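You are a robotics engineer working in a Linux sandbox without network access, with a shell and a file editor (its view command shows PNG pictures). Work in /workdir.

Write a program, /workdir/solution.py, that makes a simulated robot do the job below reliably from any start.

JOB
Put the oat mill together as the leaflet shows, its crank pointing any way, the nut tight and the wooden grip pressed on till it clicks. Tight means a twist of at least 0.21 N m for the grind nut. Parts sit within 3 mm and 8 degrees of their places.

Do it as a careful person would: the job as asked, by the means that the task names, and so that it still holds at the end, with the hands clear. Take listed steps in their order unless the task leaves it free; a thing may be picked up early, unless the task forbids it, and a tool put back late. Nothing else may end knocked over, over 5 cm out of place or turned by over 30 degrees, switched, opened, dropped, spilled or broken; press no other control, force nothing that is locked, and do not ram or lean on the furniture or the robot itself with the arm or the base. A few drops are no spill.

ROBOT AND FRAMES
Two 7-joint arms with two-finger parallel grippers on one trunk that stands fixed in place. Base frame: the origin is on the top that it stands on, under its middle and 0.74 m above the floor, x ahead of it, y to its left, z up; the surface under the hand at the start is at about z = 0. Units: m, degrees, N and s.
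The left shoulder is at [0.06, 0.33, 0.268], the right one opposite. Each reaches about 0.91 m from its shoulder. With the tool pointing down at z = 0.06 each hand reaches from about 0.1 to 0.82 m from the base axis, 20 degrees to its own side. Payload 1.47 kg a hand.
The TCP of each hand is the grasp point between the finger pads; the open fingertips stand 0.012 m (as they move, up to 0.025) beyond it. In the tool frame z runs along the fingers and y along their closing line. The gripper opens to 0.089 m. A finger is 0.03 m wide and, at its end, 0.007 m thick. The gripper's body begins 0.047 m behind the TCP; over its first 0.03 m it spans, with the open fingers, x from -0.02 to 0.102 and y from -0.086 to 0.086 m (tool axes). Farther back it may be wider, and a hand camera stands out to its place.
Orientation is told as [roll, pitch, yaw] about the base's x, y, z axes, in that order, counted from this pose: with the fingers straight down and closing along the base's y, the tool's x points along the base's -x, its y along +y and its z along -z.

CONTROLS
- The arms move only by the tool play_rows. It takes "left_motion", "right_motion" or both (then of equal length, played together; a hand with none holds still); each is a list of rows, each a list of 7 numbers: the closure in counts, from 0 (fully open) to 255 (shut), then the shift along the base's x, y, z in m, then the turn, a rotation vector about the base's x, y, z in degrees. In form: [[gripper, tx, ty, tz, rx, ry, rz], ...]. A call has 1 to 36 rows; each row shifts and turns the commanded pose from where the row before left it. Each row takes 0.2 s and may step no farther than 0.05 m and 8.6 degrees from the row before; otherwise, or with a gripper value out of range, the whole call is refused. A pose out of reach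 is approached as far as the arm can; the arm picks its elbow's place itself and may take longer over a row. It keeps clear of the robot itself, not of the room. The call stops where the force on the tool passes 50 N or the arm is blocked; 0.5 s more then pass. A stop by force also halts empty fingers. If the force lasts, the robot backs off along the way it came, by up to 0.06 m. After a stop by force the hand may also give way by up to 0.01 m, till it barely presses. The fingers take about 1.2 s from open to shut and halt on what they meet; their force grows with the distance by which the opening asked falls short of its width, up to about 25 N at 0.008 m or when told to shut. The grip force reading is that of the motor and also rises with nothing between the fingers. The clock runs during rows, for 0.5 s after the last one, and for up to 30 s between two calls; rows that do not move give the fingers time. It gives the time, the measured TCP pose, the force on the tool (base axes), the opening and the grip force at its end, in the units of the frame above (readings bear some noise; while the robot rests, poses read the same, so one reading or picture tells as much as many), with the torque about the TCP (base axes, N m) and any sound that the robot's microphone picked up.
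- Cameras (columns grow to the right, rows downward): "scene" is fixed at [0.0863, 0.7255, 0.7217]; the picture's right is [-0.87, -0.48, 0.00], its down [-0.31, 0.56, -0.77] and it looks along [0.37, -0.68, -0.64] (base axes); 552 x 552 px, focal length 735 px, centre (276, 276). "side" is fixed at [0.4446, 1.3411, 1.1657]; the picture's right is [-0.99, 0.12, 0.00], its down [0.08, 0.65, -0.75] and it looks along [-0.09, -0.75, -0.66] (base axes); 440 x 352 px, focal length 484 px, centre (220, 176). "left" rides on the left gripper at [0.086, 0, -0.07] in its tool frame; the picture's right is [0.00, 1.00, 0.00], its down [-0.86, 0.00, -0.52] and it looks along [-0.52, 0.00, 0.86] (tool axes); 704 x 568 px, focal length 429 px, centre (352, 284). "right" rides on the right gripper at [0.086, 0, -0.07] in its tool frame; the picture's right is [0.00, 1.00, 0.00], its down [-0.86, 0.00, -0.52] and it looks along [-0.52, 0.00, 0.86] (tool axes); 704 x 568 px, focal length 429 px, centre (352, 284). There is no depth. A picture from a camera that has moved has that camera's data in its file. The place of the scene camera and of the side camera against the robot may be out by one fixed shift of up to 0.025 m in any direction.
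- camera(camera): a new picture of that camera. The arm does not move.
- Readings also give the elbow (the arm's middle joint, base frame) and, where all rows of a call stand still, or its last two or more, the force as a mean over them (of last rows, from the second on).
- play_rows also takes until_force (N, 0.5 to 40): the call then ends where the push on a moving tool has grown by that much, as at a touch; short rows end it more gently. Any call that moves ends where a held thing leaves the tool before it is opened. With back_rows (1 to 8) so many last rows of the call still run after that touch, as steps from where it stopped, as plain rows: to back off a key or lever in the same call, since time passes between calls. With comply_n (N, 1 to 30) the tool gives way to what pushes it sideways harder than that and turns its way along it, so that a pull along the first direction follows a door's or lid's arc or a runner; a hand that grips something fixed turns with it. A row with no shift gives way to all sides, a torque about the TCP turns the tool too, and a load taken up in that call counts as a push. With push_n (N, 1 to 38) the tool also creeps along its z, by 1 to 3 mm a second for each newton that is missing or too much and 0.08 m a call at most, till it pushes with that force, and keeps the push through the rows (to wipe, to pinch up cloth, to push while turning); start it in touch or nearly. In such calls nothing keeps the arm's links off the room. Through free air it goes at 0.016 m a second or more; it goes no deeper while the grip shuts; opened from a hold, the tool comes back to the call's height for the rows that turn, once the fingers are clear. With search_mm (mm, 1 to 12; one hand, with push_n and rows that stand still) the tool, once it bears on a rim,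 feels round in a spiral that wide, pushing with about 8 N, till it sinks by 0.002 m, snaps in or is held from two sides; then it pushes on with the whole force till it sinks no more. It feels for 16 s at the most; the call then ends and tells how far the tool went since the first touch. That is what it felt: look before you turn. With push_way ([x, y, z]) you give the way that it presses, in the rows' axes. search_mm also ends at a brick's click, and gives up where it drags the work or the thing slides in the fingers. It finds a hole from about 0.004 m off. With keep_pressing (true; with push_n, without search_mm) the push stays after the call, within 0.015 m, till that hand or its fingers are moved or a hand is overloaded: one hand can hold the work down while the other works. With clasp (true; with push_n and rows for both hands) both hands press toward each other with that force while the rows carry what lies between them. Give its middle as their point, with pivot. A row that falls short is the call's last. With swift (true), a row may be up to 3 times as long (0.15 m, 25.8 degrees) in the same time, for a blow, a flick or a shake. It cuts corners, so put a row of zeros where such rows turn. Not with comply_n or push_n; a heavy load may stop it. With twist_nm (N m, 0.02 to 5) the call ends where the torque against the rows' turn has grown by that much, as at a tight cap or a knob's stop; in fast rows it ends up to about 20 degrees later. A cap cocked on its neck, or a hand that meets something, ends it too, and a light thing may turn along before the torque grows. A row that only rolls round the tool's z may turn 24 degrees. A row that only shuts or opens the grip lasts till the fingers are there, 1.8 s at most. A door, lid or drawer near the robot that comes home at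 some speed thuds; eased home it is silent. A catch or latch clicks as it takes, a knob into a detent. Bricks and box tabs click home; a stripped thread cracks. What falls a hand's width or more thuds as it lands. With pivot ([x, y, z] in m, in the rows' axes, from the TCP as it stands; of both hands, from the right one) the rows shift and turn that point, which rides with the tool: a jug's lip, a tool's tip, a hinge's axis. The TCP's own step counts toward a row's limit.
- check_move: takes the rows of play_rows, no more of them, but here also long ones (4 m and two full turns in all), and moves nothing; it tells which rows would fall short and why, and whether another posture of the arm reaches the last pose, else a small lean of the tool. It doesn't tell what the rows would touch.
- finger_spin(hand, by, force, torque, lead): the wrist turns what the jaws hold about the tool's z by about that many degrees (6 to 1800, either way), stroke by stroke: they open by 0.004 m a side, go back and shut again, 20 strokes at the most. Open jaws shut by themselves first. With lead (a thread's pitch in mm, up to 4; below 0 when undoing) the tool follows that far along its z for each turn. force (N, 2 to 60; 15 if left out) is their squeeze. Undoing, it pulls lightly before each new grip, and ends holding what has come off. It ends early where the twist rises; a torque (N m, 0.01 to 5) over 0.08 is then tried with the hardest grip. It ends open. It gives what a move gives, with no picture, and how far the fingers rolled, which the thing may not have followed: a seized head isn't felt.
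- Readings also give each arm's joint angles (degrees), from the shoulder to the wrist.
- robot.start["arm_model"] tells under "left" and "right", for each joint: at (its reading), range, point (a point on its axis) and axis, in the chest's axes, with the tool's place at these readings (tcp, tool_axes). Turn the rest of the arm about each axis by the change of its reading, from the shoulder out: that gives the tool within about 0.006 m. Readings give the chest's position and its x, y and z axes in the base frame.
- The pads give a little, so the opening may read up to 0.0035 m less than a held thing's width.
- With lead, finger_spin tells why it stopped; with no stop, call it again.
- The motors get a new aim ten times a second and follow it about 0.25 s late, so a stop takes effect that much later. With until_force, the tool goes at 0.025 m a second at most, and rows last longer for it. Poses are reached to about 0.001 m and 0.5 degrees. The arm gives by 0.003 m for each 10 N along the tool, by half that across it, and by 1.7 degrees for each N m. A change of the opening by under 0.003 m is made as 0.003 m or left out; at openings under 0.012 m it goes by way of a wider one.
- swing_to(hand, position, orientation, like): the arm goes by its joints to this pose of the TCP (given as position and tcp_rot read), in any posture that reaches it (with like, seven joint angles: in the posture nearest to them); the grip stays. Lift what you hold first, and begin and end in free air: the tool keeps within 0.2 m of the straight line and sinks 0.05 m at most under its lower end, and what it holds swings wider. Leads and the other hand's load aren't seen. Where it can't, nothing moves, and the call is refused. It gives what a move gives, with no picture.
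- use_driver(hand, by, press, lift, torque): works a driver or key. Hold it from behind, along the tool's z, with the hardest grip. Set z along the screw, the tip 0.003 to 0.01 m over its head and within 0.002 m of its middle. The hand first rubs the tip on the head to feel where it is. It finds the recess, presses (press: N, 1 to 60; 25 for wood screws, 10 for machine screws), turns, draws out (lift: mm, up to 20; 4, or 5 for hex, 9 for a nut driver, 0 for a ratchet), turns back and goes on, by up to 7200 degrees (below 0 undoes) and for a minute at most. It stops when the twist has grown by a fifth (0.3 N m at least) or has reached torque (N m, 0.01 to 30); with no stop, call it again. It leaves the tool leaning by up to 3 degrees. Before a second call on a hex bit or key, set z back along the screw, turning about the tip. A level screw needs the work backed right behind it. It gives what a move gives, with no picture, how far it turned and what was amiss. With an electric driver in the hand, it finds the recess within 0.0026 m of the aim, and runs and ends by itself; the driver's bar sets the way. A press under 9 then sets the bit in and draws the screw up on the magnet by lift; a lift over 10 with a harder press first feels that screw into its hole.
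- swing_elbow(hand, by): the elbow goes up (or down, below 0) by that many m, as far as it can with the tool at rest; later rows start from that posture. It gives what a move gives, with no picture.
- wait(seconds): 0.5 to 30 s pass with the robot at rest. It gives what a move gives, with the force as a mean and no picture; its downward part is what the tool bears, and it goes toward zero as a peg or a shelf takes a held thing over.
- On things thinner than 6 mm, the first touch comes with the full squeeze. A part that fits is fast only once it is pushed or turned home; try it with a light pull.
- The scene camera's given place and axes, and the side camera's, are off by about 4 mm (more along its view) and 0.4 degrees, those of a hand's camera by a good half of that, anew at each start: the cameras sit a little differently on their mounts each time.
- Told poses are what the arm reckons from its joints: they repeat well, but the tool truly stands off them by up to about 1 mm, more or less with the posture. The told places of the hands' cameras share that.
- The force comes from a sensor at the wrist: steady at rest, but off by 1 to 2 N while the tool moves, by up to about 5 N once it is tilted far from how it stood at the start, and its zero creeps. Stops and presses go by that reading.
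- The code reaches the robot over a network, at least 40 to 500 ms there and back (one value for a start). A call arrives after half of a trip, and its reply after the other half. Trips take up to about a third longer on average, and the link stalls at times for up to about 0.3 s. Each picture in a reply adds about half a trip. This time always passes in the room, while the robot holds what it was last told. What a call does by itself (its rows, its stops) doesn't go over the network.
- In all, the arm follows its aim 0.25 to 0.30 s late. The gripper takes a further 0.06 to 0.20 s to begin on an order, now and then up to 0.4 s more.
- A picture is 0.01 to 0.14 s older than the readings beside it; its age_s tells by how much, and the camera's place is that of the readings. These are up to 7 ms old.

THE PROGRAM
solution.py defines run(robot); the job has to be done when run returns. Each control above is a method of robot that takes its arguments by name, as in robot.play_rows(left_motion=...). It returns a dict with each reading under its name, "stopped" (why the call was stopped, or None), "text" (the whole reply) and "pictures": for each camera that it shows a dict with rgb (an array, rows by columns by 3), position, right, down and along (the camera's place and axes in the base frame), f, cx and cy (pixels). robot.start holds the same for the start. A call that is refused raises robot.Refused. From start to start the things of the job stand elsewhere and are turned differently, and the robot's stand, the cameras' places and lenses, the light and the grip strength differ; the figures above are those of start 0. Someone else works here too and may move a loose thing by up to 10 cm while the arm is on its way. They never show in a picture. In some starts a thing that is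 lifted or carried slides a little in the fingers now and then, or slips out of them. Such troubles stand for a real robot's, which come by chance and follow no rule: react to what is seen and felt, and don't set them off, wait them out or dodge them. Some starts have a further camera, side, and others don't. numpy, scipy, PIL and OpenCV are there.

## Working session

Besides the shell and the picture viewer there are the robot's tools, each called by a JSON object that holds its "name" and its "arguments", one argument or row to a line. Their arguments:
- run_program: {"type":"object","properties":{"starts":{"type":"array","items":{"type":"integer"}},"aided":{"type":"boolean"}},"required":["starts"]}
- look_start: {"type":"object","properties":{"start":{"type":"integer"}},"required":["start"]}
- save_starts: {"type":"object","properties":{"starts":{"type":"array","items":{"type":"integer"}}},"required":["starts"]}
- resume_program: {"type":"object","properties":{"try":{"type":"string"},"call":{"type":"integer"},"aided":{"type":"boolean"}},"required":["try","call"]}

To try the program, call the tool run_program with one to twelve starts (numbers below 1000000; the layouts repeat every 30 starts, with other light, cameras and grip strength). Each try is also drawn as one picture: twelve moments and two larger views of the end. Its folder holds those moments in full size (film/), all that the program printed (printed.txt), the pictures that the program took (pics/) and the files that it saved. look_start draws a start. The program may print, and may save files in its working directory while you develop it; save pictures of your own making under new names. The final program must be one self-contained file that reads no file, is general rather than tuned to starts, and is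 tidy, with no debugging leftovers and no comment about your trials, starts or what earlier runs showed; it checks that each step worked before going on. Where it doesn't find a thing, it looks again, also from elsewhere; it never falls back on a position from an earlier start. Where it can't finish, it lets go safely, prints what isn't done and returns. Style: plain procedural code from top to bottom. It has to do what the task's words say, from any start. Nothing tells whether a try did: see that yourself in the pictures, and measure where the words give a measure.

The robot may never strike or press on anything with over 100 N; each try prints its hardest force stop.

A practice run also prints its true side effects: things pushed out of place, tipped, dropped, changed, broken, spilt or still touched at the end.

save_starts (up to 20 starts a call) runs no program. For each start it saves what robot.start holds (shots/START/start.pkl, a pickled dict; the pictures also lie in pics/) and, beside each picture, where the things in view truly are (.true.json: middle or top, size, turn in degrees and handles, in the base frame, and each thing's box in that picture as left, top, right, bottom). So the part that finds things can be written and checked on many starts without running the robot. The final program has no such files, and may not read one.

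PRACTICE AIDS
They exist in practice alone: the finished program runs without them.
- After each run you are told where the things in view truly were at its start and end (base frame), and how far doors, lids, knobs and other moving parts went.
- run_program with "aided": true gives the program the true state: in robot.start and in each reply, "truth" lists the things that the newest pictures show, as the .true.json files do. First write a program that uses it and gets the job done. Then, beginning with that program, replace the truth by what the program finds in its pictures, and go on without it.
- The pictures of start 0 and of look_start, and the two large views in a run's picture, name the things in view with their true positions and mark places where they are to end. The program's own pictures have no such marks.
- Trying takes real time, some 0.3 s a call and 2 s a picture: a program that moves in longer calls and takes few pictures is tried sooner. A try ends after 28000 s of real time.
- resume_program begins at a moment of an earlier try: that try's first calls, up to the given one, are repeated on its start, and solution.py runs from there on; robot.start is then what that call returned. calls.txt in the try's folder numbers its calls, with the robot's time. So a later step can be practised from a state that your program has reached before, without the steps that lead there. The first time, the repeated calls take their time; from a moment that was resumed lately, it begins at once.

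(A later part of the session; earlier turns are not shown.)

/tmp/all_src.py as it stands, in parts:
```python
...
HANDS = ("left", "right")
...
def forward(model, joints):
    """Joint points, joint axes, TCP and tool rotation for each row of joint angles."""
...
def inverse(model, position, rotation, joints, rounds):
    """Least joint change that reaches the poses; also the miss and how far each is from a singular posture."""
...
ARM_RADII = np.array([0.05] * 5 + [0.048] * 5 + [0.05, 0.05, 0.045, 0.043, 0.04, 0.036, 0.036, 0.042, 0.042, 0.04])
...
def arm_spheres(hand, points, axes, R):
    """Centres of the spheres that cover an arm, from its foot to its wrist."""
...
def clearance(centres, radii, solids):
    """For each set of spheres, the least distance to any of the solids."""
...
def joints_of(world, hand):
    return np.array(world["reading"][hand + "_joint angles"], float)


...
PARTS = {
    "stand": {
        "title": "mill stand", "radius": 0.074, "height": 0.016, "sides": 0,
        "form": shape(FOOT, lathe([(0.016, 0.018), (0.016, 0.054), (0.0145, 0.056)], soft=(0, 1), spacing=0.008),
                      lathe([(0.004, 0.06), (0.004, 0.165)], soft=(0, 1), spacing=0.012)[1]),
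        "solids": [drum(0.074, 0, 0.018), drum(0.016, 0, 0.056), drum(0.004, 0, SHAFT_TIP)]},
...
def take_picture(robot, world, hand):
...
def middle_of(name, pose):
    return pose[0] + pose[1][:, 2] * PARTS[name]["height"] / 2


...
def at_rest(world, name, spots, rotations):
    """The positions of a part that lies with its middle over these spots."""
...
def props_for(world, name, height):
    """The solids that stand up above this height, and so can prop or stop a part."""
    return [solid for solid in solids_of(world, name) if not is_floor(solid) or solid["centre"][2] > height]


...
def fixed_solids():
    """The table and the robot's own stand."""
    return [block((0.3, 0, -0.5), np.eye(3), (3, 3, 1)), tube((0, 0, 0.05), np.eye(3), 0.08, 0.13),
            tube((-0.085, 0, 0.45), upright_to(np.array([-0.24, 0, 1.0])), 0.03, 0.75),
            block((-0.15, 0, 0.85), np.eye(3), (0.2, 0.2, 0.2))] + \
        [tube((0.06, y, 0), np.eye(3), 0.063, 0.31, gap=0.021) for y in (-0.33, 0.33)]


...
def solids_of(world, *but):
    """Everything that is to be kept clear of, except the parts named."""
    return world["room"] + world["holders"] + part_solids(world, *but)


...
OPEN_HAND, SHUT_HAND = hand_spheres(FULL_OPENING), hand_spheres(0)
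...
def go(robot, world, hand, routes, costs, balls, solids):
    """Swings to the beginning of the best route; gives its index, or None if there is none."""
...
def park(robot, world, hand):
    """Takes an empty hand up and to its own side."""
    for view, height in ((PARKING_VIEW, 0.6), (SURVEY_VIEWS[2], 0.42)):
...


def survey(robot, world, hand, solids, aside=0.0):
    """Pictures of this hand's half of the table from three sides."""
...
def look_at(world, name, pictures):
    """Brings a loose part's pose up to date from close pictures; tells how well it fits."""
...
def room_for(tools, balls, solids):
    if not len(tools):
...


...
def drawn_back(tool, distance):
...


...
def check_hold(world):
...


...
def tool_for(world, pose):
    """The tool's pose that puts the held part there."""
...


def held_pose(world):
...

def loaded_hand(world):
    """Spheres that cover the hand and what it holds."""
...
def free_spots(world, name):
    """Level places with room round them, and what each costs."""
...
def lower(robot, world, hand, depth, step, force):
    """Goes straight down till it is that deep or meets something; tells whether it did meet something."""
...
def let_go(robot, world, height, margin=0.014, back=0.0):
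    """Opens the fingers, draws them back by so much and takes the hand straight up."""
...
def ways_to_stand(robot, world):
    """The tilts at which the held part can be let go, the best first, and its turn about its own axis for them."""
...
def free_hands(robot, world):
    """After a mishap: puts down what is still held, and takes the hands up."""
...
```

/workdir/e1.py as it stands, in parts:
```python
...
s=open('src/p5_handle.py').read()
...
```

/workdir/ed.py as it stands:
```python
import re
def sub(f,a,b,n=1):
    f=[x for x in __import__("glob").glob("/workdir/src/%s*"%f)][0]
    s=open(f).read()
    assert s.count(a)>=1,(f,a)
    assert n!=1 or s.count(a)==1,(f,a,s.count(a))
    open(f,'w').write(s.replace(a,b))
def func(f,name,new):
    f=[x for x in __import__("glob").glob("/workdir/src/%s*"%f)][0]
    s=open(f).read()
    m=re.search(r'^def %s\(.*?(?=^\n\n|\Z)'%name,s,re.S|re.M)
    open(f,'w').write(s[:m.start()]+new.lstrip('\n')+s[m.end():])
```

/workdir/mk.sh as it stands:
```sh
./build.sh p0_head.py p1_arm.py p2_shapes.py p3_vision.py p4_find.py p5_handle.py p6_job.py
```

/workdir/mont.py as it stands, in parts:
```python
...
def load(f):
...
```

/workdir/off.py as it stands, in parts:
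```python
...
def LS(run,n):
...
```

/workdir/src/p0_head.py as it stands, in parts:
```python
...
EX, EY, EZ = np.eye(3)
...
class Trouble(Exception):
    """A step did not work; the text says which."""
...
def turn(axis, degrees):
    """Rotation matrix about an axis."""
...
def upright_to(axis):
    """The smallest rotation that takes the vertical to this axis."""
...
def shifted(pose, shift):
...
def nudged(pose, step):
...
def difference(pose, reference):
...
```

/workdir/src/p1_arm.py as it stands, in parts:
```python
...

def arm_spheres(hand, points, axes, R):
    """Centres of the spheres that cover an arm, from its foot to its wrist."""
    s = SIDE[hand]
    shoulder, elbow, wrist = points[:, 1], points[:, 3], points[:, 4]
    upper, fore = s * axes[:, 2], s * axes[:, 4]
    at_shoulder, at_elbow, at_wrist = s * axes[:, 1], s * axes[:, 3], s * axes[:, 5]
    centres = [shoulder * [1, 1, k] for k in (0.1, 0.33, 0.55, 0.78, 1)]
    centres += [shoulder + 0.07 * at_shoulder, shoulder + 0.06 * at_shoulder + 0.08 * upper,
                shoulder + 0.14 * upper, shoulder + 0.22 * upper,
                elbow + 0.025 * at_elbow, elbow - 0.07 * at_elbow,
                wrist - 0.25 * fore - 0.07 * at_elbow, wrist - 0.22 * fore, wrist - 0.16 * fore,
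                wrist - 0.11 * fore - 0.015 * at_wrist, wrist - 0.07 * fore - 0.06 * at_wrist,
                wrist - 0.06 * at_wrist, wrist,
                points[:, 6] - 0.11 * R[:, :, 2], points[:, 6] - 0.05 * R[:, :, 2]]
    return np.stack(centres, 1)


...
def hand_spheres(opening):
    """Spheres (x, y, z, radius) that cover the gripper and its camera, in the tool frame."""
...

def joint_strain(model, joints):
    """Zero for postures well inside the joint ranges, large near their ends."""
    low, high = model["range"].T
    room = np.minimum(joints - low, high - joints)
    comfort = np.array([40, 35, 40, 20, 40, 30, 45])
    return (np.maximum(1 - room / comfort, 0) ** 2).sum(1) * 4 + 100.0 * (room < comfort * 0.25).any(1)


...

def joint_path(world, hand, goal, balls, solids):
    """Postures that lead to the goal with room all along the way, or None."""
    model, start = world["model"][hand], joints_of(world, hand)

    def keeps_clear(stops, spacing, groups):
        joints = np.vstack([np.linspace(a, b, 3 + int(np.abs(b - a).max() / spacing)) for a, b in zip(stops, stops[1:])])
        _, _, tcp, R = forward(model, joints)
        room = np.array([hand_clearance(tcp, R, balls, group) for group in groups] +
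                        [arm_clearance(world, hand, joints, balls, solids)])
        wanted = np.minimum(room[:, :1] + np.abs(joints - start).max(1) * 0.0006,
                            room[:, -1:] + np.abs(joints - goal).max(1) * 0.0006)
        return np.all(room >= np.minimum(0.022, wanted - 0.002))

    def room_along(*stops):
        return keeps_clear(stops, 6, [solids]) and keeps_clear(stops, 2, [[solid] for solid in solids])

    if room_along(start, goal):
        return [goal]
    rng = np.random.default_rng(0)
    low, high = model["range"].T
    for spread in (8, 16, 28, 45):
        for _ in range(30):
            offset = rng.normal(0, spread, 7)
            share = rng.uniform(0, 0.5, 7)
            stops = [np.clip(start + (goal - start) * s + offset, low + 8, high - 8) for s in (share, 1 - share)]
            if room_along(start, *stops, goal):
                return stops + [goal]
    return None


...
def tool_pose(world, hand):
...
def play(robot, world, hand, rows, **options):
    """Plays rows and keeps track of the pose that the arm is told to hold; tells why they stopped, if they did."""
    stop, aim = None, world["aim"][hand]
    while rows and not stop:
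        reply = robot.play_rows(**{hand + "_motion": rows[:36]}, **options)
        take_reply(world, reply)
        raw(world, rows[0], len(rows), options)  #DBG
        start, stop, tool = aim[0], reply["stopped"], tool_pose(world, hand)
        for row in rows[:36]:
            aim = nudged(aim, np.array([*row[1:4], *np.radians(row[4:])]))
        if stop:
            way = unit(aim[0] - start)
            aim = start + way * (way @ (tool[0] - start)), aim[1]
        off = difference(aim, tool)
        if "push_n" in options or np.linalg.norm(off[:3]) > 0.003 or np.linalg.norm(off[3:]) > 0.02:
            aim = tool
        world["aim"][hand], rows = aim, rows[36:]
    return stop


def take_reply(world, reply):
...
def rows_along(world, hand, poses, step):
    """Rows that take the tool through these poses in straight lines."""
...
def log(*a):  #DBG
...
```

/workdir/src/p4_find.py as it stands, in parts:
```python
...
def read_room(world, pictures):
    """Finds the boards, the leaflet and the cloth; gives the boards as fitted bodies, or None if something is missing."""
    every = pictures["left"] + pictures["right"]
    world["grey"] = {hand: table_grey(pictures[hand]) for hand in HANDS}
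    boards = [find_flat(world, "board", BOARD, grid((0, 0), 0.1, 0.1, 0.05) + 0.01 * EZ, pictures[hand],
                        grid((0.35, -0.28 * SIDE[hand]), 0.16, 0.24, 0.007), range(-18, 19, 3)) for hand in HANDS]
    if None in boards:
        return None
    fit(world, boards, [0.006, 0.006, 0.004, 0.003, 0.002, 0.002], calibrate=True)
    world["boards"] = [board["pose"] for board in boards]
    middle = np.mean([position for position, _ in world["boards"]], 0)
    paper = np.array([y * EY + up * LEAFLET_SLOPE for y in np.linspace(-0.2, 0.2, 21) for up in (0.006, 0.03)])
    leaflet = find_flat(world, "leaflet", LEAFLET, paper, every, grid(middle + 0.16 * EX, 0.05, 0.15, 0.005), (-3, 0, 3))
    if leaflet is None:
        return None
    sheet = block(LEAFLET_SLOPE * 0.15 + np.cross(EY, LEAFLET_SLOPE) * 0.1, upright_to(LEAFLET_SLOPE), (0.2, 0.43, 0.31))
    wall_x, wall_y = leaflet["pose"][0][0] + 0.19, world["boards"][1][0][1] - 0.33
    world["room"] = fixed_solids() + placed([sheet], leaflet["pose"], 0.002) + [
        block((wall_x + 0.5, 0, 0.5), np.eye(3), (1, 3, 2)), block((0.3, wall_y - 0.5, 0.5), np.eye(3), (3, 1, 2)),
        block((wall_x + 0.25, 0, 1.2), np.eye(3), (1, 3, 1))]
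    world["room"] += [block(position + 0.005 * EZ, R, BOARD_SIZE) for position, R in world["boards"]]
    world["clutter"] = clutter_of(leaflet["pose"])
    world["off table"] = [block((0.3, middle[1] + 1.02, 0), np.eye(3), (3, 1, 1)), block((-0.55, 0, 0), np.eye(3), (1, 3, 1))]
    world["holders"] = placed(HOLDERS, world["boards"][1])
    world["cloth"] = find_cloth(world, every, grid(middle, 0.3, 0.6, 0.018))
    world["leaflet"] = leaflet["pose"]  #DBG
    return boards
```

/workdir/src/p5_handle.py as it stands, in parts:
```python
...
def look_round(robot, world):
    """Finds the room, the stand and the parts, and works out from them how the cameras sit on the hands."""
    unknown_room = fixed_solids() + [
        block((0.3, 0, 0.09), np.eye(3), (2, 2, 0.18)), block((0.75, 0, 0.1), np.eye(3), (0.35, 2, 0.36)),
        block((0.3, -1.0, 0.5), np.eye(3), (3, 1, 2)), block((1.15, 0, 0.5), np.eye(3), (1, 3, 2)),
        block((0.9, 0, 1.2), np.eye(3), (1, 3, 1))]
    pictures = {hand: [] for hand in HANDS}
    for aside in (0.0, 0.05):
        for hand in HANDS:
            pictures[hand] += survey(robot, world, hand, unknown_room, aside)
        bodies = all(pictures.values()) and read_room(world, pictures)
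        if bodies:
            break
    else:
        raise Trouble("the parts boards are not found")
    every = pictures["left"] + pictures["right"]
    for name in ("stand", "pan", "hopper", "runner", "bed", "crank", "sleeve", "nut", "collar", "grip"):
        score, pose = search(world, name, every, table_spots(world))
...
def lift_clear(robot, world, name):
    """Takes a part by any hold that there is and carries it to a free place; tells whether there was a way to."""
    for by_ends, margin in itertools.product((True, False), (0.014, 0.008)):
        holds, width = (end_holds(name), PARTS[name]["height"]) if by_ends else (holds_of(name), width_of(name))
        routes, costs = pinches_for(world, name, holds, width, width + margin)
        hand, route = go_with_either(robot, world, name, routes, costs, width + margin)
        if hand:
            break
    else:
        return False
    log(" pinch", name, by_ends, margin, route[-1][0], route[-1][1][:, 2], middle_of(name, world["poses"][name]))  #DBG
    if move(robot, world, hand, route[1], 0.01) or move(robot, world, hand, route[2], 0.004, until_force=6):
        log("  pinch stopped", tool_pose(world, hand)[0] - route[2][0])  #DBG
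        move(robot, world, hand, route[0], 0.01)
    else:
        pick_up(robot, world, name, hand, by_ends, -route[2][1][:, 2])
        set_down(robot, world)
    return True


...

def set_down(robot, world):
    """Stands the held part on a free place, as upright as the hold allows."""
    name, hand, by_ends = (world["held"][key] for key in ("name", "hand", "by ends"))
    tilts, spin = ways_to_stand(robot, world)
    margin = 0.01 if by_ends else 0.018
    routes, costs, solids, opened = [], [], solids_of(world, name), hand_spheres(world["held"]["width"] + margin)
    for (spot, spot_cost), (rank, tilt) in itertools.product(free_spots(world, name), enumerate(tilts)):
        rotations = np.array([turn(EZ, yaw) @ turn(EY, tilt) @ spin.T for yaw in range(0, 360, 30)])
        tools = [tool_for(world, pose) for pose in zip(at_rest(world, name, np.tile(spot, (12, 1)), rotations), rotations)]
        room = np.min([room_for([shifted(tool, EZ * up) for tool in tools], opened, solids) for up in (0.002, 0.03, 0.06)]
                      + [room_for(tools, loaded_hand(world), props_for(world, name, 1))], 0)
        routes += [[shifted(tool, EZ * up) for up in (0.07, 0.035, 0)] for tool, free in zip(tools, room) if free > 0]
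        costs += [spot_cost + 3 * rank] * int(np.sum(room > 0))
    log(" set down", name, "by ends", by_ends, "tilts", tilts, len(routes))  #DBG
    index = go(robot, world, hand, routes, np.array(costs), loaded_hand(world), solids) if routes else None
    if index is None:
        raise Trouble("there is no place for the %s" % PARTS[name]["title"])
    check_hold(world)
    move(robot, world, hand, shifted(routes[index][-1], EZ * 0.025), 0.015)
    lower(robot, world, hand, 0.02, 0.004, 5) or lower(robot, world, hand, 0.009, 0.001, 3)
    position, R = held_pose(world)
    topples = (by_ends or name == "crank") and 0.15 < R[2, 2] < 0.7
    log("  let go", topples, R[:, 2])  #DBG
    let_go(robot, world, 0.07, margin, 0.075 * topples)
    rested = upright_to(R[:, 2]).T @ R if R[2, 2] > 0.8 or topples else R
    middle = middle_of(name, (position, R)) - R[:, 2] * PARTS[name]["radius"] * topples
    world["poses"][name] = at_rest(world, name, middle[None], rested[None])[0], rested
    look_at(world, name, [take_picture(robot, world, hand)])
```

```bash
cd /workdir && cat > t_wall.py <<'E'
exec(open('off.py').read())
p=pickle.load(open('runs/038_start218/s010.pkl','rb')); print(p.keys(), 'reading' in p['world'], list(p['world'].keys()))
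E
python3 t_wall.py; sed -n 20,22p runs/040_start234/calls.txt | cut -c1-300; ls runs/040_start234; cat runs/040_start234/pics/239_right.json | tr -d ' \n' | cut -c1-400;  python3 - <<'E'
src=open('/workdir/src/p1_arm.py').read()
for n in ('play','take_reply','move','joint_strain'):
    i=src.find('def %s('%n); j=src.find('\n\n\n',i)
    print('\n'.join(l for l in src[i:j].split('\n') ) if i>=0 else 'no '+n)
E
```

```text
dict_keys(['position', 'right', 'down', 'along', 'f', 'cx', 'cy', 'age_s', 'rgb', 'hand', 'tool', 'opening', 'world']) False ['model', 'closure', 'mount', 'boards', 'poses', 'mill', 'false leads', 'last seen', 'fast', 'parked', 'held', 'barred', 'misses', 'pushed from', 'aim', 'truth', 'shots', 'grey', 'room', 'clutter', 'off table', 'holders', 'cloth', 'leaflet', 'dbg', 'score']
20 68.0 s check_move
21 69.7 s play_rows
22 70.1 s camera
calls.txt
film
film.png
pics
printed.txt
solution.py
{"position":[0.3841,-0.0731,0.1802],"right":[0.0272,0.9996,0.0009],"down":[0.8557,-0.0238,0.5171],"along":[0.5169,-0.0133,-0.856],"f":429.4,"cx":352.0,"cy":284.0,"age_s":0.043}
def play(robot, world, hand, rows, **options):
    """Plays rows and keeps track of the pose that the arm is told to hold; tells why they stopped, if they did."""
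    stop, aim = None, world["aim"][hand]
    while rows and not stop:
        reply = robot.play_rows(**{hand + "_motion": rows[:36]}, **options)
        take_reply(world, reply)
        raw(world, rows[0], len(rows), options)  #DBG
        start, stop, tool = aim[0], reply["stopped"], tool_pose(world, hand)
        for row in rows[:36]:
            aim = nudged(aim, np.array([*row[1:4], *np.radians(row[4:])]))
        if stop:
            way = unit(aim[0] - start)
            aim = start + way * (way @ (tool[0] - start)), aim[1]
        off = difference(aim, tool)
        if "push_n" in options or np.linalg.norm(off[:3]) > 0.003 or np.linalg.norm(off[3:]) > 0.02:
            aim = tool
        world["aim"][hand], rows = aim, rows[36:]
    return stop
def take_reply(world, reply):
    world["reading"] = reply
    world["heard"] += str(reply.get("heard") or "")
def move(robot, world, hand, pose, step=0.025, **options):
    """A straight move of the tool; tells why it did not arrive, if it didn't."""
    stop = play(robot, world, hand, rows_along(world, hand, [pose], step), **options)
    log("    move miss", (difference(tool_pose(world, hand), pose) * (1000, 1000, 1000, 57, 57, 57)).round(1), stop and stop[:90])  #DBG
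    short = difference(tool_pose(world, hand), pose)
    return stop or ("fell short" if np.linalg.norm(short[:3]) > 0.003 or np.linalg.norm(short[3:]) > 0.035 else None)
def joint_strain(model, joints):
    """Zero for postures well inside the joint ranges, large near their ends."""
    low, high = model["range"].T
    room = np.minimum(joints - low, high - joints)
    comfort = np.array([40, 35, 40, 20, 40, 30, 45])
    return (np.maximum(1 - room / comfort, 0) ** 2).sum(1) * 4 + 100.0 * (room < comfort * 0.25).any(1)
```

```bash
cd /workdir && cat > t_wall.py <<'E'
exec(open('off.py').read())
w=pickle.load(open('runs/041_start20/world_mishap7.pkl','rb'))
m=w['model']['right']; q=np.array([[98.,-26,-81,163,-53,3,1]])
pts,ax,tcp,R=forward(m,q); print(tcp, clearance(arm_spheres('right',pts,ax,R)[:,5:],ARM_RADII[5:],solids_of(w)))
for z in np.linspace(tcp[0,2],0.22,6)[1:]:
    q=inverse(m,np.array([[*tcp[0,:2],z]]),R,q,8)[0]; p2,a2,_,R2=forward(m,q)
    print(round(z,3),q[0].round(),clearance(arm_spheres('right',p2,a2,R2)[:,5:],ARM_RADII[5:],solids_of(w)))
res=[]
for f in glob.glob('runs/0[34]*/world_*.pkl'):
    w=pickle.load(open(f,'rb'))
    if 'room' not in w: continue
    for h in HANDS:
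        pts,ax,tcp,R=forward(w['model'][h],joints_of(w,h)[None])
        res.append((round(float(clearance(arm_spheres(h,pts,ax,R)[:,5:],ARM_RADII[5:],w['room'])[0]),3),h,f[5:]))
res.sort(); print(len(res),res[:12])
E
python3 t_wall.py
```

```text
[[ 0.3537 -0.0894  0.097 ]] [0.0375]
0.122 [ 91. -34. -73. 163. -53.  12.   1.] [0.0062]
0.146 [ 88. -40. -67. 162. -51.  20.   1.] [-0.0157]
0.171 [ 86. -46. -62. 161. -49.  27.   0.] [-0.03]
0.195 [ 85. -50. -57. 159. -46.  33.   0.] [-0.039]
0.22 [ 85. -53. -54. 157. -43.  38.  -0.] [-0.0443]
1740 [(-0.046, 'right', '030_start17/world_mishap1.pkl'), (-0.043, 'right', '041_start20/world_mishap7.pkl'), (-0.012, 'right', '042_start4/world_mishap2.pkl'), (-0.003, 'right', '041_start20/world_mishap11.pkl'), (0.009, 'right', '035_start1/world_mishap4.pkl'), (0.011, 'right', '030_start7/world_mishap2.pkl'), (0.013, 'right', '041_start8/world_mishap10.pkl'), (0.017, 'right', '031_start13/world_mishap3.pkl'), (0.024, 'right', '035_start1/world_mishap3.pkl'), (0.034, 'right', '042_start26/world_mishap4.pkl'), (0.036, 'right', '036_start12/world_hopper.pkl'), (0.036, 'right', '042_start2/world_mishap4.pkl')]
```

```bash
cd /workdir && grep -n -A8 "^def new_world" src/p1_arm.py | grep -c '"room"'; grep -n -A3 "^def difference\|^def nudged" src/p0_head.py | grep -v '^--' | cut -c1-150; cat > e12.py <<'E'
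from ed import *
func('p1','move','''
def free_share(world, hand, pose):
    """How much of a straight move the arm can make before its links come too near the room."""
    model, joints, change = world["model"][hand], [joints_of(world, hand)[None]], difference(pose, world["aim"][hand])
    _, _, tcp, R = forward(model, joints[0])
    shares = np.linspace(0, 1, 11)
    for share in shares[1:]:
        position, rotation = nudged((tcp[0], R[0]), change * share)
        joints.append(inverse(model, position[None], rotation[None], joints[-1], 4)[0])
    points, axes, _, R = forward(model, np.vstack(joints))
    walls = [solid for solid in world["room"] if not solid["round"]]
    room = clearance(arm_spheres(hand, points, axes, R)[:, 5:], ARM_RADII[5:], walls)
    return shares[np.minimum.accumulate(room) > min(room[0], 0) - 0.003][-1]


def move(robot, world, hand, pose, step=0.025, **options):
    """A straight move of the tool, with the elbow raised first if it needs room; tells why it did not arrive, if it didn't."""
    share = free_share(world, hand, pose)
    for _ in range(4):
        if share < 1:
            take_reply(world, robot.swing_elbow(hand=hand, by=0.035))
            log("    ELBOW", share, joints_of(world, hand), world["reading"]["stopped"], difference(tool_pose(world, hand), world["aim"][hand]) * 1000, free_share(world, hand, pose))  #DBG
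            share = free_share(world, hand, pose)
    goal = nudged(world["aim"][hand], difference(pose, world["aim"][hand]) * share)
    stop = play(robot, world, hand, rows_along(world, hand, [goal], step), **options)
    log("    move miss", (difference(tool_pose(world, hand), pose) * (1000, 1000, 1000, 57, 57, 57)).round(1), stop and stop[:90])  #DBG
    short = difference(tool_pose(world, hand), pose)
    return stop or ("fell short" if np.linalg.norm(short[:3]) > 0.003 or np.linalg.norm(short[3:]) > 0.035 else None)
''')
sub('p1','''    world["heard"] += str(reply.get("heard") or "")
''','''    world["heard"] += str(reply.get("heard") or "")
    for hand in HANDS if "boards" in world and world["boards"] else ():  #DBG
        points, axes, _, R = forward(world["model"][hand], joints_of(world, hand))  #DBG
        room = clearance(arm_spheres(hand, points, axes, R)[:, 5:], ARM_RADII[5:], [s for s in world["room"] if not s["round"]])[0]  #DBG
        if room < 0.002: log("    NEAR WALL", hand, round(room, 4), joints_of(world, hand))  #DBG
    if "hardest press" in reply["text"]: log("    HARD", [l for l in reply["text"].split("\\n") if "hardest" in l])  #DBG
''')
func('p5','set_down','''
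def set_down(robot, world):
    """Stands the held part on a free place, as upright as the hold allows."""
    name, hand, by_ends = (world["held"][key] for key in ("name", "hand", "by ends"))
    tilts, spin = ways_to_stand(robot, world)
    margin, back = 0.01 if by_ends else 0.018, 0.075 * (by_ends or name == "crank" and abs(tilts[0]) > 45)
    routes, costs, solids, opened = [], [], solids_of(world, name), hand_spheres(world["held"]["width"] + margin)
    for (spot, spot_cost), (rank, tilt) in itertools.product(free_spots(world, name), enumerate(tilts)):
        rotations = np.array([turn(EZ, yaw) @ turn(EY, tilt) @ spin.T for yaw in range(0, 360, 30)])
        tools = [tool_for(world, pose) for pose in zip(at_rest(world, name, np.tile(spot, (12, 1)), rotations), rotations)]
        ways = [[shifted(tool, EZ * up) for up in (0.07, 0.035, 0.002)] +
                [shifted(drawn_back(tool, back), EZ * up) for up in (0, 0.07) if back] for tool in tools]
        room = np.min([room_for(poses, opened, solids) for poses in zip(*ways)]
                      + [room_for(tools, loaded_hand(world), props_for(world, name, 1))], 0)
        routes += [way for way, free in zip(ways, room) if free > 0]
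        costs += [spot_cost + 3 * rank] * int(np.sum(room > 0))
    log(" set down", name, "by ends", by_ends, "tilts", tilts, len(routes))  #DBG
    index = go(robot, world, hand, routes, np.array(costs), loaded_hand(world), solids) if routes else None
    if index is None:
        raise Trouble("there is no place for the %s" % PARTS[name]["title"])
    check_hold(world)
    move(robot, world, hand, shifted(routes[index][2], EZ * 0.023), 0.015)
    lower(robot, world, hand, 0.02, 0.004, 5) or lower(robot, world, hand, 0.009, 0.001, 3)
    position, R = held_pose(world)
    topples = back > 0 and R[2, 2] > 0.15
    log("  let go", topples, R[:, 2])  #DBG
    let_go(robot, world, 0.07, margin, back)
    rested = upright_to(R[:, 2]).T @ R if R[2, 2] > 0.8 or topples else R
    middle = middle_of(name, (position, R)) - R[:, 2] * PARTS[name]["radius"] * topples
    world["poses"][name] = at_rest(world, name, middle[None], rested[None])[0], rested
    look_at(world, name, [take_picture(robot, world, hand)])
''')
E
python3 e12.py; cat > t_b13.py <<'E'
exec(open('off.py').read())
q,w=LS((41,13),74); print(q['tool'][0],q['tool'][1][:,2], w['leaflet'][0], [(s['centre'],s['half']) for s in w['clutter']][:4])
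cv2.imwrite('v/a.png',q['raw'][:,:,::-1])
E
python3 t_b13.py; cat > src/x_elbow.py <<'E'

def experiment(robot, world):
    take_reply(world, robot.wait(seconds=0.5))
    world["aim"] = {hand: tool_pose(world, hand) for hand in HANDS}
    print(joints_of(world, "right"), tool_pose(world, "right")[0], world["reading"]["right_elbow"])
    free_hands(robot, world)
    print(joints_of(world, "right"), tool_pose(world, "right")[0], world["reading"]["right_elbow"])
    park(robot, world, "right")
    print(open("log.txt").read())
E
./res.sh 41:20 mishap7 x_elbow.py; awk '$2>861 && $2<879' runs/041_start20/calls.txt
```

```text
0
78:def nudged(pose, step):
79-    return pose[0] + step[:3], from_rotvec(step[3:]) @ pose[1]
80-
81-
82:def difference(pose, reference):
83-    return np.concatenate([pose[0] - reference[0], rotvec(pose[1] @ reference[1].T)])
84-
85-
/workdir/runs/041_start20 t 875.5 ['422 875.5 s play_rows']
419 861.3 s swing_to
420 863.0 s swing_to
421 863.2 s camera
422 875.5 s play_rows
423 877.5 s swing_to
424 878.9 s swing_toTraceback (most recent call last):
  File "/workdir/t_b13.py", line 2, in <module>
    q,w=LS((41,13),74); print(q['tool'][0],q['tool'][1][:,2], w['leaflet'][0], [(s['centre'],s['half']) for s in w['clutter']][:4])
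                                                                                 ~^^^^^^^^^^
IndexError: only integers, slices (`:`), ellipsis (`...`), numpy.newaxis (`None`) and integer or boolean arrays are valid indices
```

View /workdir/v/a.png

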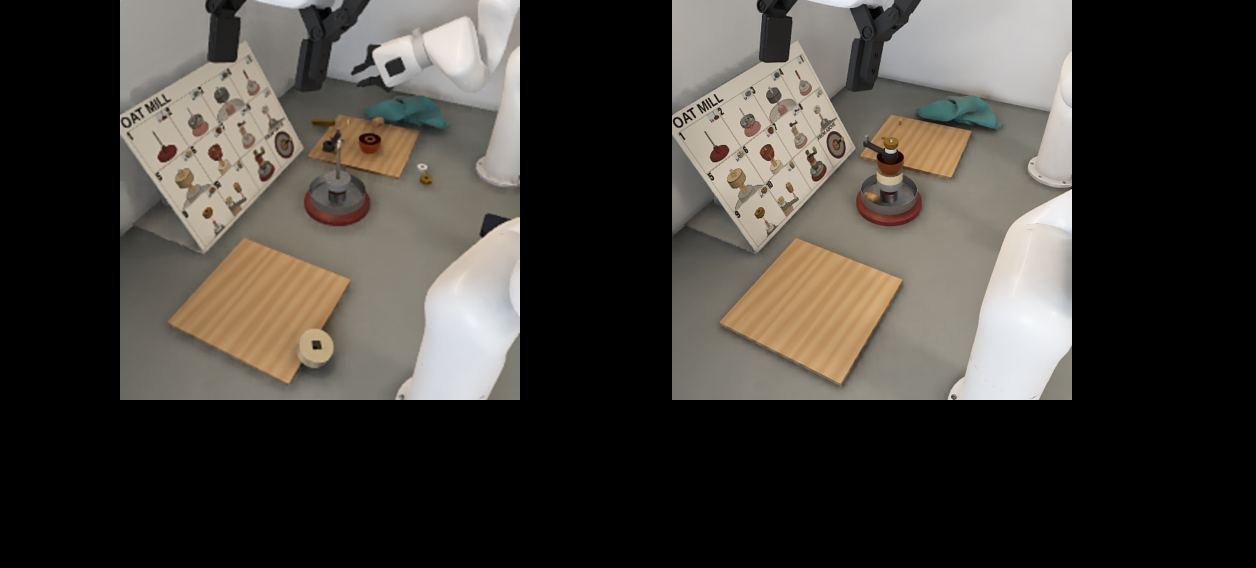

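```bash
cd /workdir && grep -A14 "^def new_world" src/p1_arm.py | grep -v DBG | cut -c1-160; cat > t_b13.py <<'E'
exec(open('off.py').read())
q,w=LS((41,13),74); print(q['tool'][0],q['tool'][1][:,2],q['tool'][1][:,0], w['leaflet'][0])
R=q['tool'][1]; t0=np.array([0.396,0.416,0.03])
for back in (0,0.075):
    p=t0-R[:,2]*(0.02+back); b=OPEN_HAND; print(back,p,(b[:,:3]@R.T+p+b[:,3:]).max(0),'wrist',p-R[:,2]*0.27)
E
python3 t_b13.py; ls runs/041_start13/film; python3 - <<'E'
src=open('/workdir/src/p1_arm.py').read()
i=src.find('def arm_spheres('); j=src.find('\n\n\n',i); print(src[i:j]); print([l for l in src.split('\n') if l.startswith(('ARM_RADII','WRIST'))])
E
```

```text
def new_world(robot):
    models = {}
    for hand in HANDS:
        told = robot.start["arm_model"][hand]
        model = {key: np.array(told[key], float) for key in ("at", "range", "point", "axis", "tcp", "tool_axes")}
        model["axis"] = unit(model["axis"])
        model["chest"] = np.array(robot.start["chest position"], float)
        models[hand] = model
    world = {"model": models, "reading": robot.start, "heard": "", "closure": {hand: 0 for hand in HANDS},
             "mount": {hand: (np.zeros(3), np.eye(3)) for hand in HANDS}, "boards": [], "poses": {}, "mill": ["stand"],
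             "false leads": {}, "last seen": {}, "fast": set(), "parked": set(), "held": None,
             "barred": {hand: [] for hand in HANDS}, "misses": [], "tried from": []}
    world["aim"] = {hand: tool_pose(world, hand) for hand in HANDS}
    return world

[0.4605 0.3656 0.1009] [-0.7912  0.4284 -0.4364] [-0.374   0.2256  0.8996] [ 0.4925 -0.0449  0.    ]
0 [0.4118 0.4074 0.0387] [0.5734 0.4594 0.1814] wrist [0.6255 0.2918 0.1566]
0.075 [0.4712 0.3753 0.0715] [0.6327 0.4273 0.2141] wrist [0.6848 0.2596 0.1893]
00_0s.png
01_76s.png
02_117s.png
03_192s.png
04_302s.png
05_442s.png
06_751s.png
07_1013s.png
08_1250s.png
09_1547s.png
10_1811s.png
11_2204s.png
def arm_spheres(hand, points, axes, R):
    """Centres of the spheres that cover an arm, from its foot to its wrist."""
    s = SIDE[hand]
    shoulder, elbow, wrist = points[:, 1], points[:, 3], points[:, 4]
    upper, fore = s * axes[:, 2], s * axes[:, 4]
    at_shoulder, at_elbow, at_wrist = s * axes[:, 1], s * axes[:, 3], s * axes[:, 5]
    centres = [shoulder * [1, 1, k] for k in (0.1, 0.33, 0.55, 0.78, 1)]
    centres += [shoulder + 0.07 * at_shoulder, shoulder + 0.06 * at_shoulder + 0.08 * upper,
                shoulder + 0.14 * upper, shoulder + 0.22 * upper,
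                elbow + 0.025 * at_elbow, elbow - 0.07 * at_elbow,
                wrist - 0.25 * fore - 0.07 * at_elbow, wrist - 0.22 * fore, wrist - 0.16 * fore,
                wrist - 0.11 * fore - 0.015 * at_wrist, wrist - 0.07 * fore - 0.06 * at_wrist,
                wrist - 0.06 * at_wrist, wrist,
                points[:, 6] - 0.11 * R[:, :, 2], points[:, 6] - 0.05 * R[:, :, 2]]
    return np.stack(centres, 1)
['ARM_RADII = np.array([0.05] * 5 + [0.048] * 5 + [0.05, 0.05, 0.045, 0.043, 0.04, 0.036, 0.036, 0.042, 0.042, 0.04])']
```

```bash
cd /workdir && python3 - <<'E'
from ed import *
sub('p1','"misses": [], "tried from": []}','"misses": [], "tried from": [], "room": fixed_solids(), "holders": []}')
E
grep -n '"holders"' src/*.py | cut -c1-140; ./res.sh 41:20 mishap7 x_elbow.py
```

```text
src/p1_arm.py:399:             "barred": {hand: [] for hand in HANDS}, "misses": [], "tried from": [], "room": fixed_solids(), "holders": []
src/p4_find.py:260:    holders = world["holders"] * (name != "crank" and (any_way or name != "sleeve"))
src/p4_find.py:374:    return world["room"] + world["holders"] + part_solids(world, *but)
src/p4_find.py:400:    world["holders"] = placed(HOLDERS, world["boards"][1])
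/workdir/runs/041_start20 t 875.5 ['422 875.5 s play_rows']
```

{"name": "resume_program", "arguments": {
  "try": "041_start20",
  "call": 421,
  "aided": true
}}

```text
start 20: the program ran to its end; ended at 875 s after 5 calls; force stops 0; side effects: none; picture: runs/043_start20/film.png
truly, at the start (base frame, m): mill stand middle [0.408, -0.019, 0.085], turned -116.0 degrees; flour pan middle [0.506, 0.298, 0.023], turned 92.0 degrees; grey bed stone middle [0.323, 0.205, 0.019], turned -90.0 degrees; square drive sleeve middle [0.46, -0.33, 0.044], turned -90.0 degrees; beige runner stone middle [0.289, 0.309, 0.021], turned -94.0 degrees; copper hopper middle [0.384, -0.18, 0.026], turned 25.0 degrees; black crank middle [0.459, -0.209, 0.033], turned -90.0 degrees; white collar middle [0.304, -0.304, 0.015], turned -84.0 degrees; grind nut middle [0.252, -0.228, 0.009], turned -67.0 degrees; wooden grip middle [0.372, -0.292, 0.023], turned 143.0 degrees; parts board middle [0.393, 0.275, 0.005], turned -90.0 degrees; parts board middle [0.384, -0.261, 0.013], turned -90.0 degrees; oat mill leaflet middle [0.646, -0.048, 0.133], turned -90.0 degrees; teal washcloth middle [0.355, -0.48, 0.023], its own corners [[0.35, -0.489, 0.003], [0.463, -0.502, 0.005], [0.404, -0.533, 0.036], [0.226, -0.507, 0.003]], 26% lying open
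truly, at the end (base frame, m): mill stand middle [0.408, -0.019, 0.085], turned -116.0 degrees; flour pan middle [0.409, -0.02, 0.031], turned 14.0 degrees; grey bed stone middle [0.408, -0.02, 0.065], turned -129.0 degrees; square drive sleeve middle [0.408, -0.02, 0.108], turned -42.0 degrees; beige runner stone middle [0.408, -0.02, 0.085], turned -42.0 degrees; copper hopper middle [0.408, -0.019, 0.112], turned 48.0 degrees; black crank middle [0.43, -0.038, 0.141], turned -42.0 degrees; white collar middle [0.373, -0.049, 0.026], turned -50.0 degrees; grind nut middle [0.252, -0.228, 0.009], turned -67.0 degrees; wooden grip middle [0.373, -0.287, 0.023], turned 77.0 degrees
[ 98.8 -26.3 -81.3 162.4 -54.6   3.6   2.4] [ 0.3539 -0.0871  0.0978] [0.13, -0.4429, 0.5341]
[ 37.1 -33.5  -2.5 158.2  26.1  31.7 -50.2] [ 0.3538 -0.0874  0.2201] [-0.033, -0.403, 0.5409]
    ELBOW 0.2 [ 66.  -12.4 -23.  160.8  65.1   7.3 -86.5] None [ 0.1    -0.2     0.3     0.     -0.     -1.7453] 1.0
    move miss [-0.3 -0.2  0.1  0.1 -0.1 -0. ] None
  posture right 0.46 0.0 [ 21. -38.  -3. 104. -22. 115.  90.] path 1
```

```bash
cd /workdir && python3 - <<'E'
from ed import *
func('p1','move','''
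def move(robot, world, hand, pose, step=0.025, **options):
    """A straight move of the tool, with the elbow raised first if it needs room; tells why it did not arrive, if it didn't."""
    share, raised = free_share(world, hand, pose), 0
    while share < 1 and raised < 4:
        try:
            take_reply(world, robot.swing_elbow(hand=hand, by=0.03))
        except robot.Refused:
            break
        log("    ELBOW", share, joints_of(world, hand), world["reading"]["stopped"], difference(tool_pose(world, hand), world["aim"][hand]) * 1000, free_share(world, hand, pose))  #DBG
        share, raised = free_share(world, hand, pose), raised + 1
    goal = nudged(world["aim"][hand], difference(pose, world["aim"][hand]) * share)
    stop = play(robot, world, hand, rows_along(world, hand, [goal], step), **options)
    log("    move miss", (difference(tool_pose(world, hand), pose) * (1000, 1000, 1000, 57, 57, 57)).round(1), stop and stop[:90])  #DBG
    short = difference(tool_pose(world, hand), pose)
    return stop or ("fell short" if np.linalg.norm(short[:3]) > 0.003 or np.linalg.norm(short[3:]) > 0.035 else None)
''')
sub('p5','    unknown_room = fixed_solids() + [','    world["room"] += [')
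sub('p5','survey(robot, world, hand, unknown_room, aside)','survey(robot, world, hand, world["room"], aside)')
E
./mk.sh; python3 - <<'E'
src=open('/workdir/src/p1_arm.py').read()
for n in ('rows_along','joint_path'):
    i=src.find('def %s('%n); j=src.find('\n\n\n',i)
    print('\n'.join(l for l in src[i:j].split('\n') if '#DBG' not in l))
E
```

```text
def rows_along(world, hand, poses, step):
    """Rows that take the tool through these poses in straight lines."""
    rows = []
    for start, end in zip([world["aim"][hand], *poses], poses):
        change = difference(end, start)
        shift, spin = change[:3], np.degrees(change[3:])
        count = max(1, math.ceil(np.linalg.norm(shift) / step), math.ceil(np.linalg.norm(spin) / 7))
        rows += [[world["closure"][hand], *map(float, shift / count), *map(float, spin / count)]] * count
    return rows
def joint_path(world, hand, goal, balls, solids):
    """Postures that lead to the goal with room all along the way, or None."""
    model, start = world["model"][hand], joints_of(world, hand)

    def keeps_clear(stops, spacing, groups):
        joints = np.vstack([np.linspace(a, b, 3 + int(np.abs(b - a).max() / spacing)) for a, b in zip(stops, stops[1:])])
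        _, _, tcp, R = forward(model, joints)
        room = np.array([hand_clearance(tcp, R, balls, group) for group in groups] +
                        [arm_clearance(world, hand, joints, balls, solids)])
        wanted = np.minimum(room[:, :1] + np.abs(joints - start).max(1) * 0.0006,
                            room[:, -1:] + np.abs(joints - goal).max(1) * 0.0006)
        return np.all(room >= np.minimum(0.022, wanted - 0.002))

    def room_along(*stops):
        return keeps_clear(stops, 6, [solids]) and keeps_clear(stops, 2, [[solid] for solid in solids])

    if room_along(start, goal):
        return [goal]
    rng = np.random.default_rng(0)
    low, high = model["range"].T
    for spread in (8, 16, 28, 45):
        for _ in range(30):
            offset = rng.normal(0, spread, 7)
            share = rng.uniform(0, 0.5, 7)
            stops = [np.clip(start + (goal - start) * s + offset, low + 8, high - 8) for s in (share, 1 - share)]
            if room_along(start, *stops, goal):
                return stops + [goal]
    return None
```

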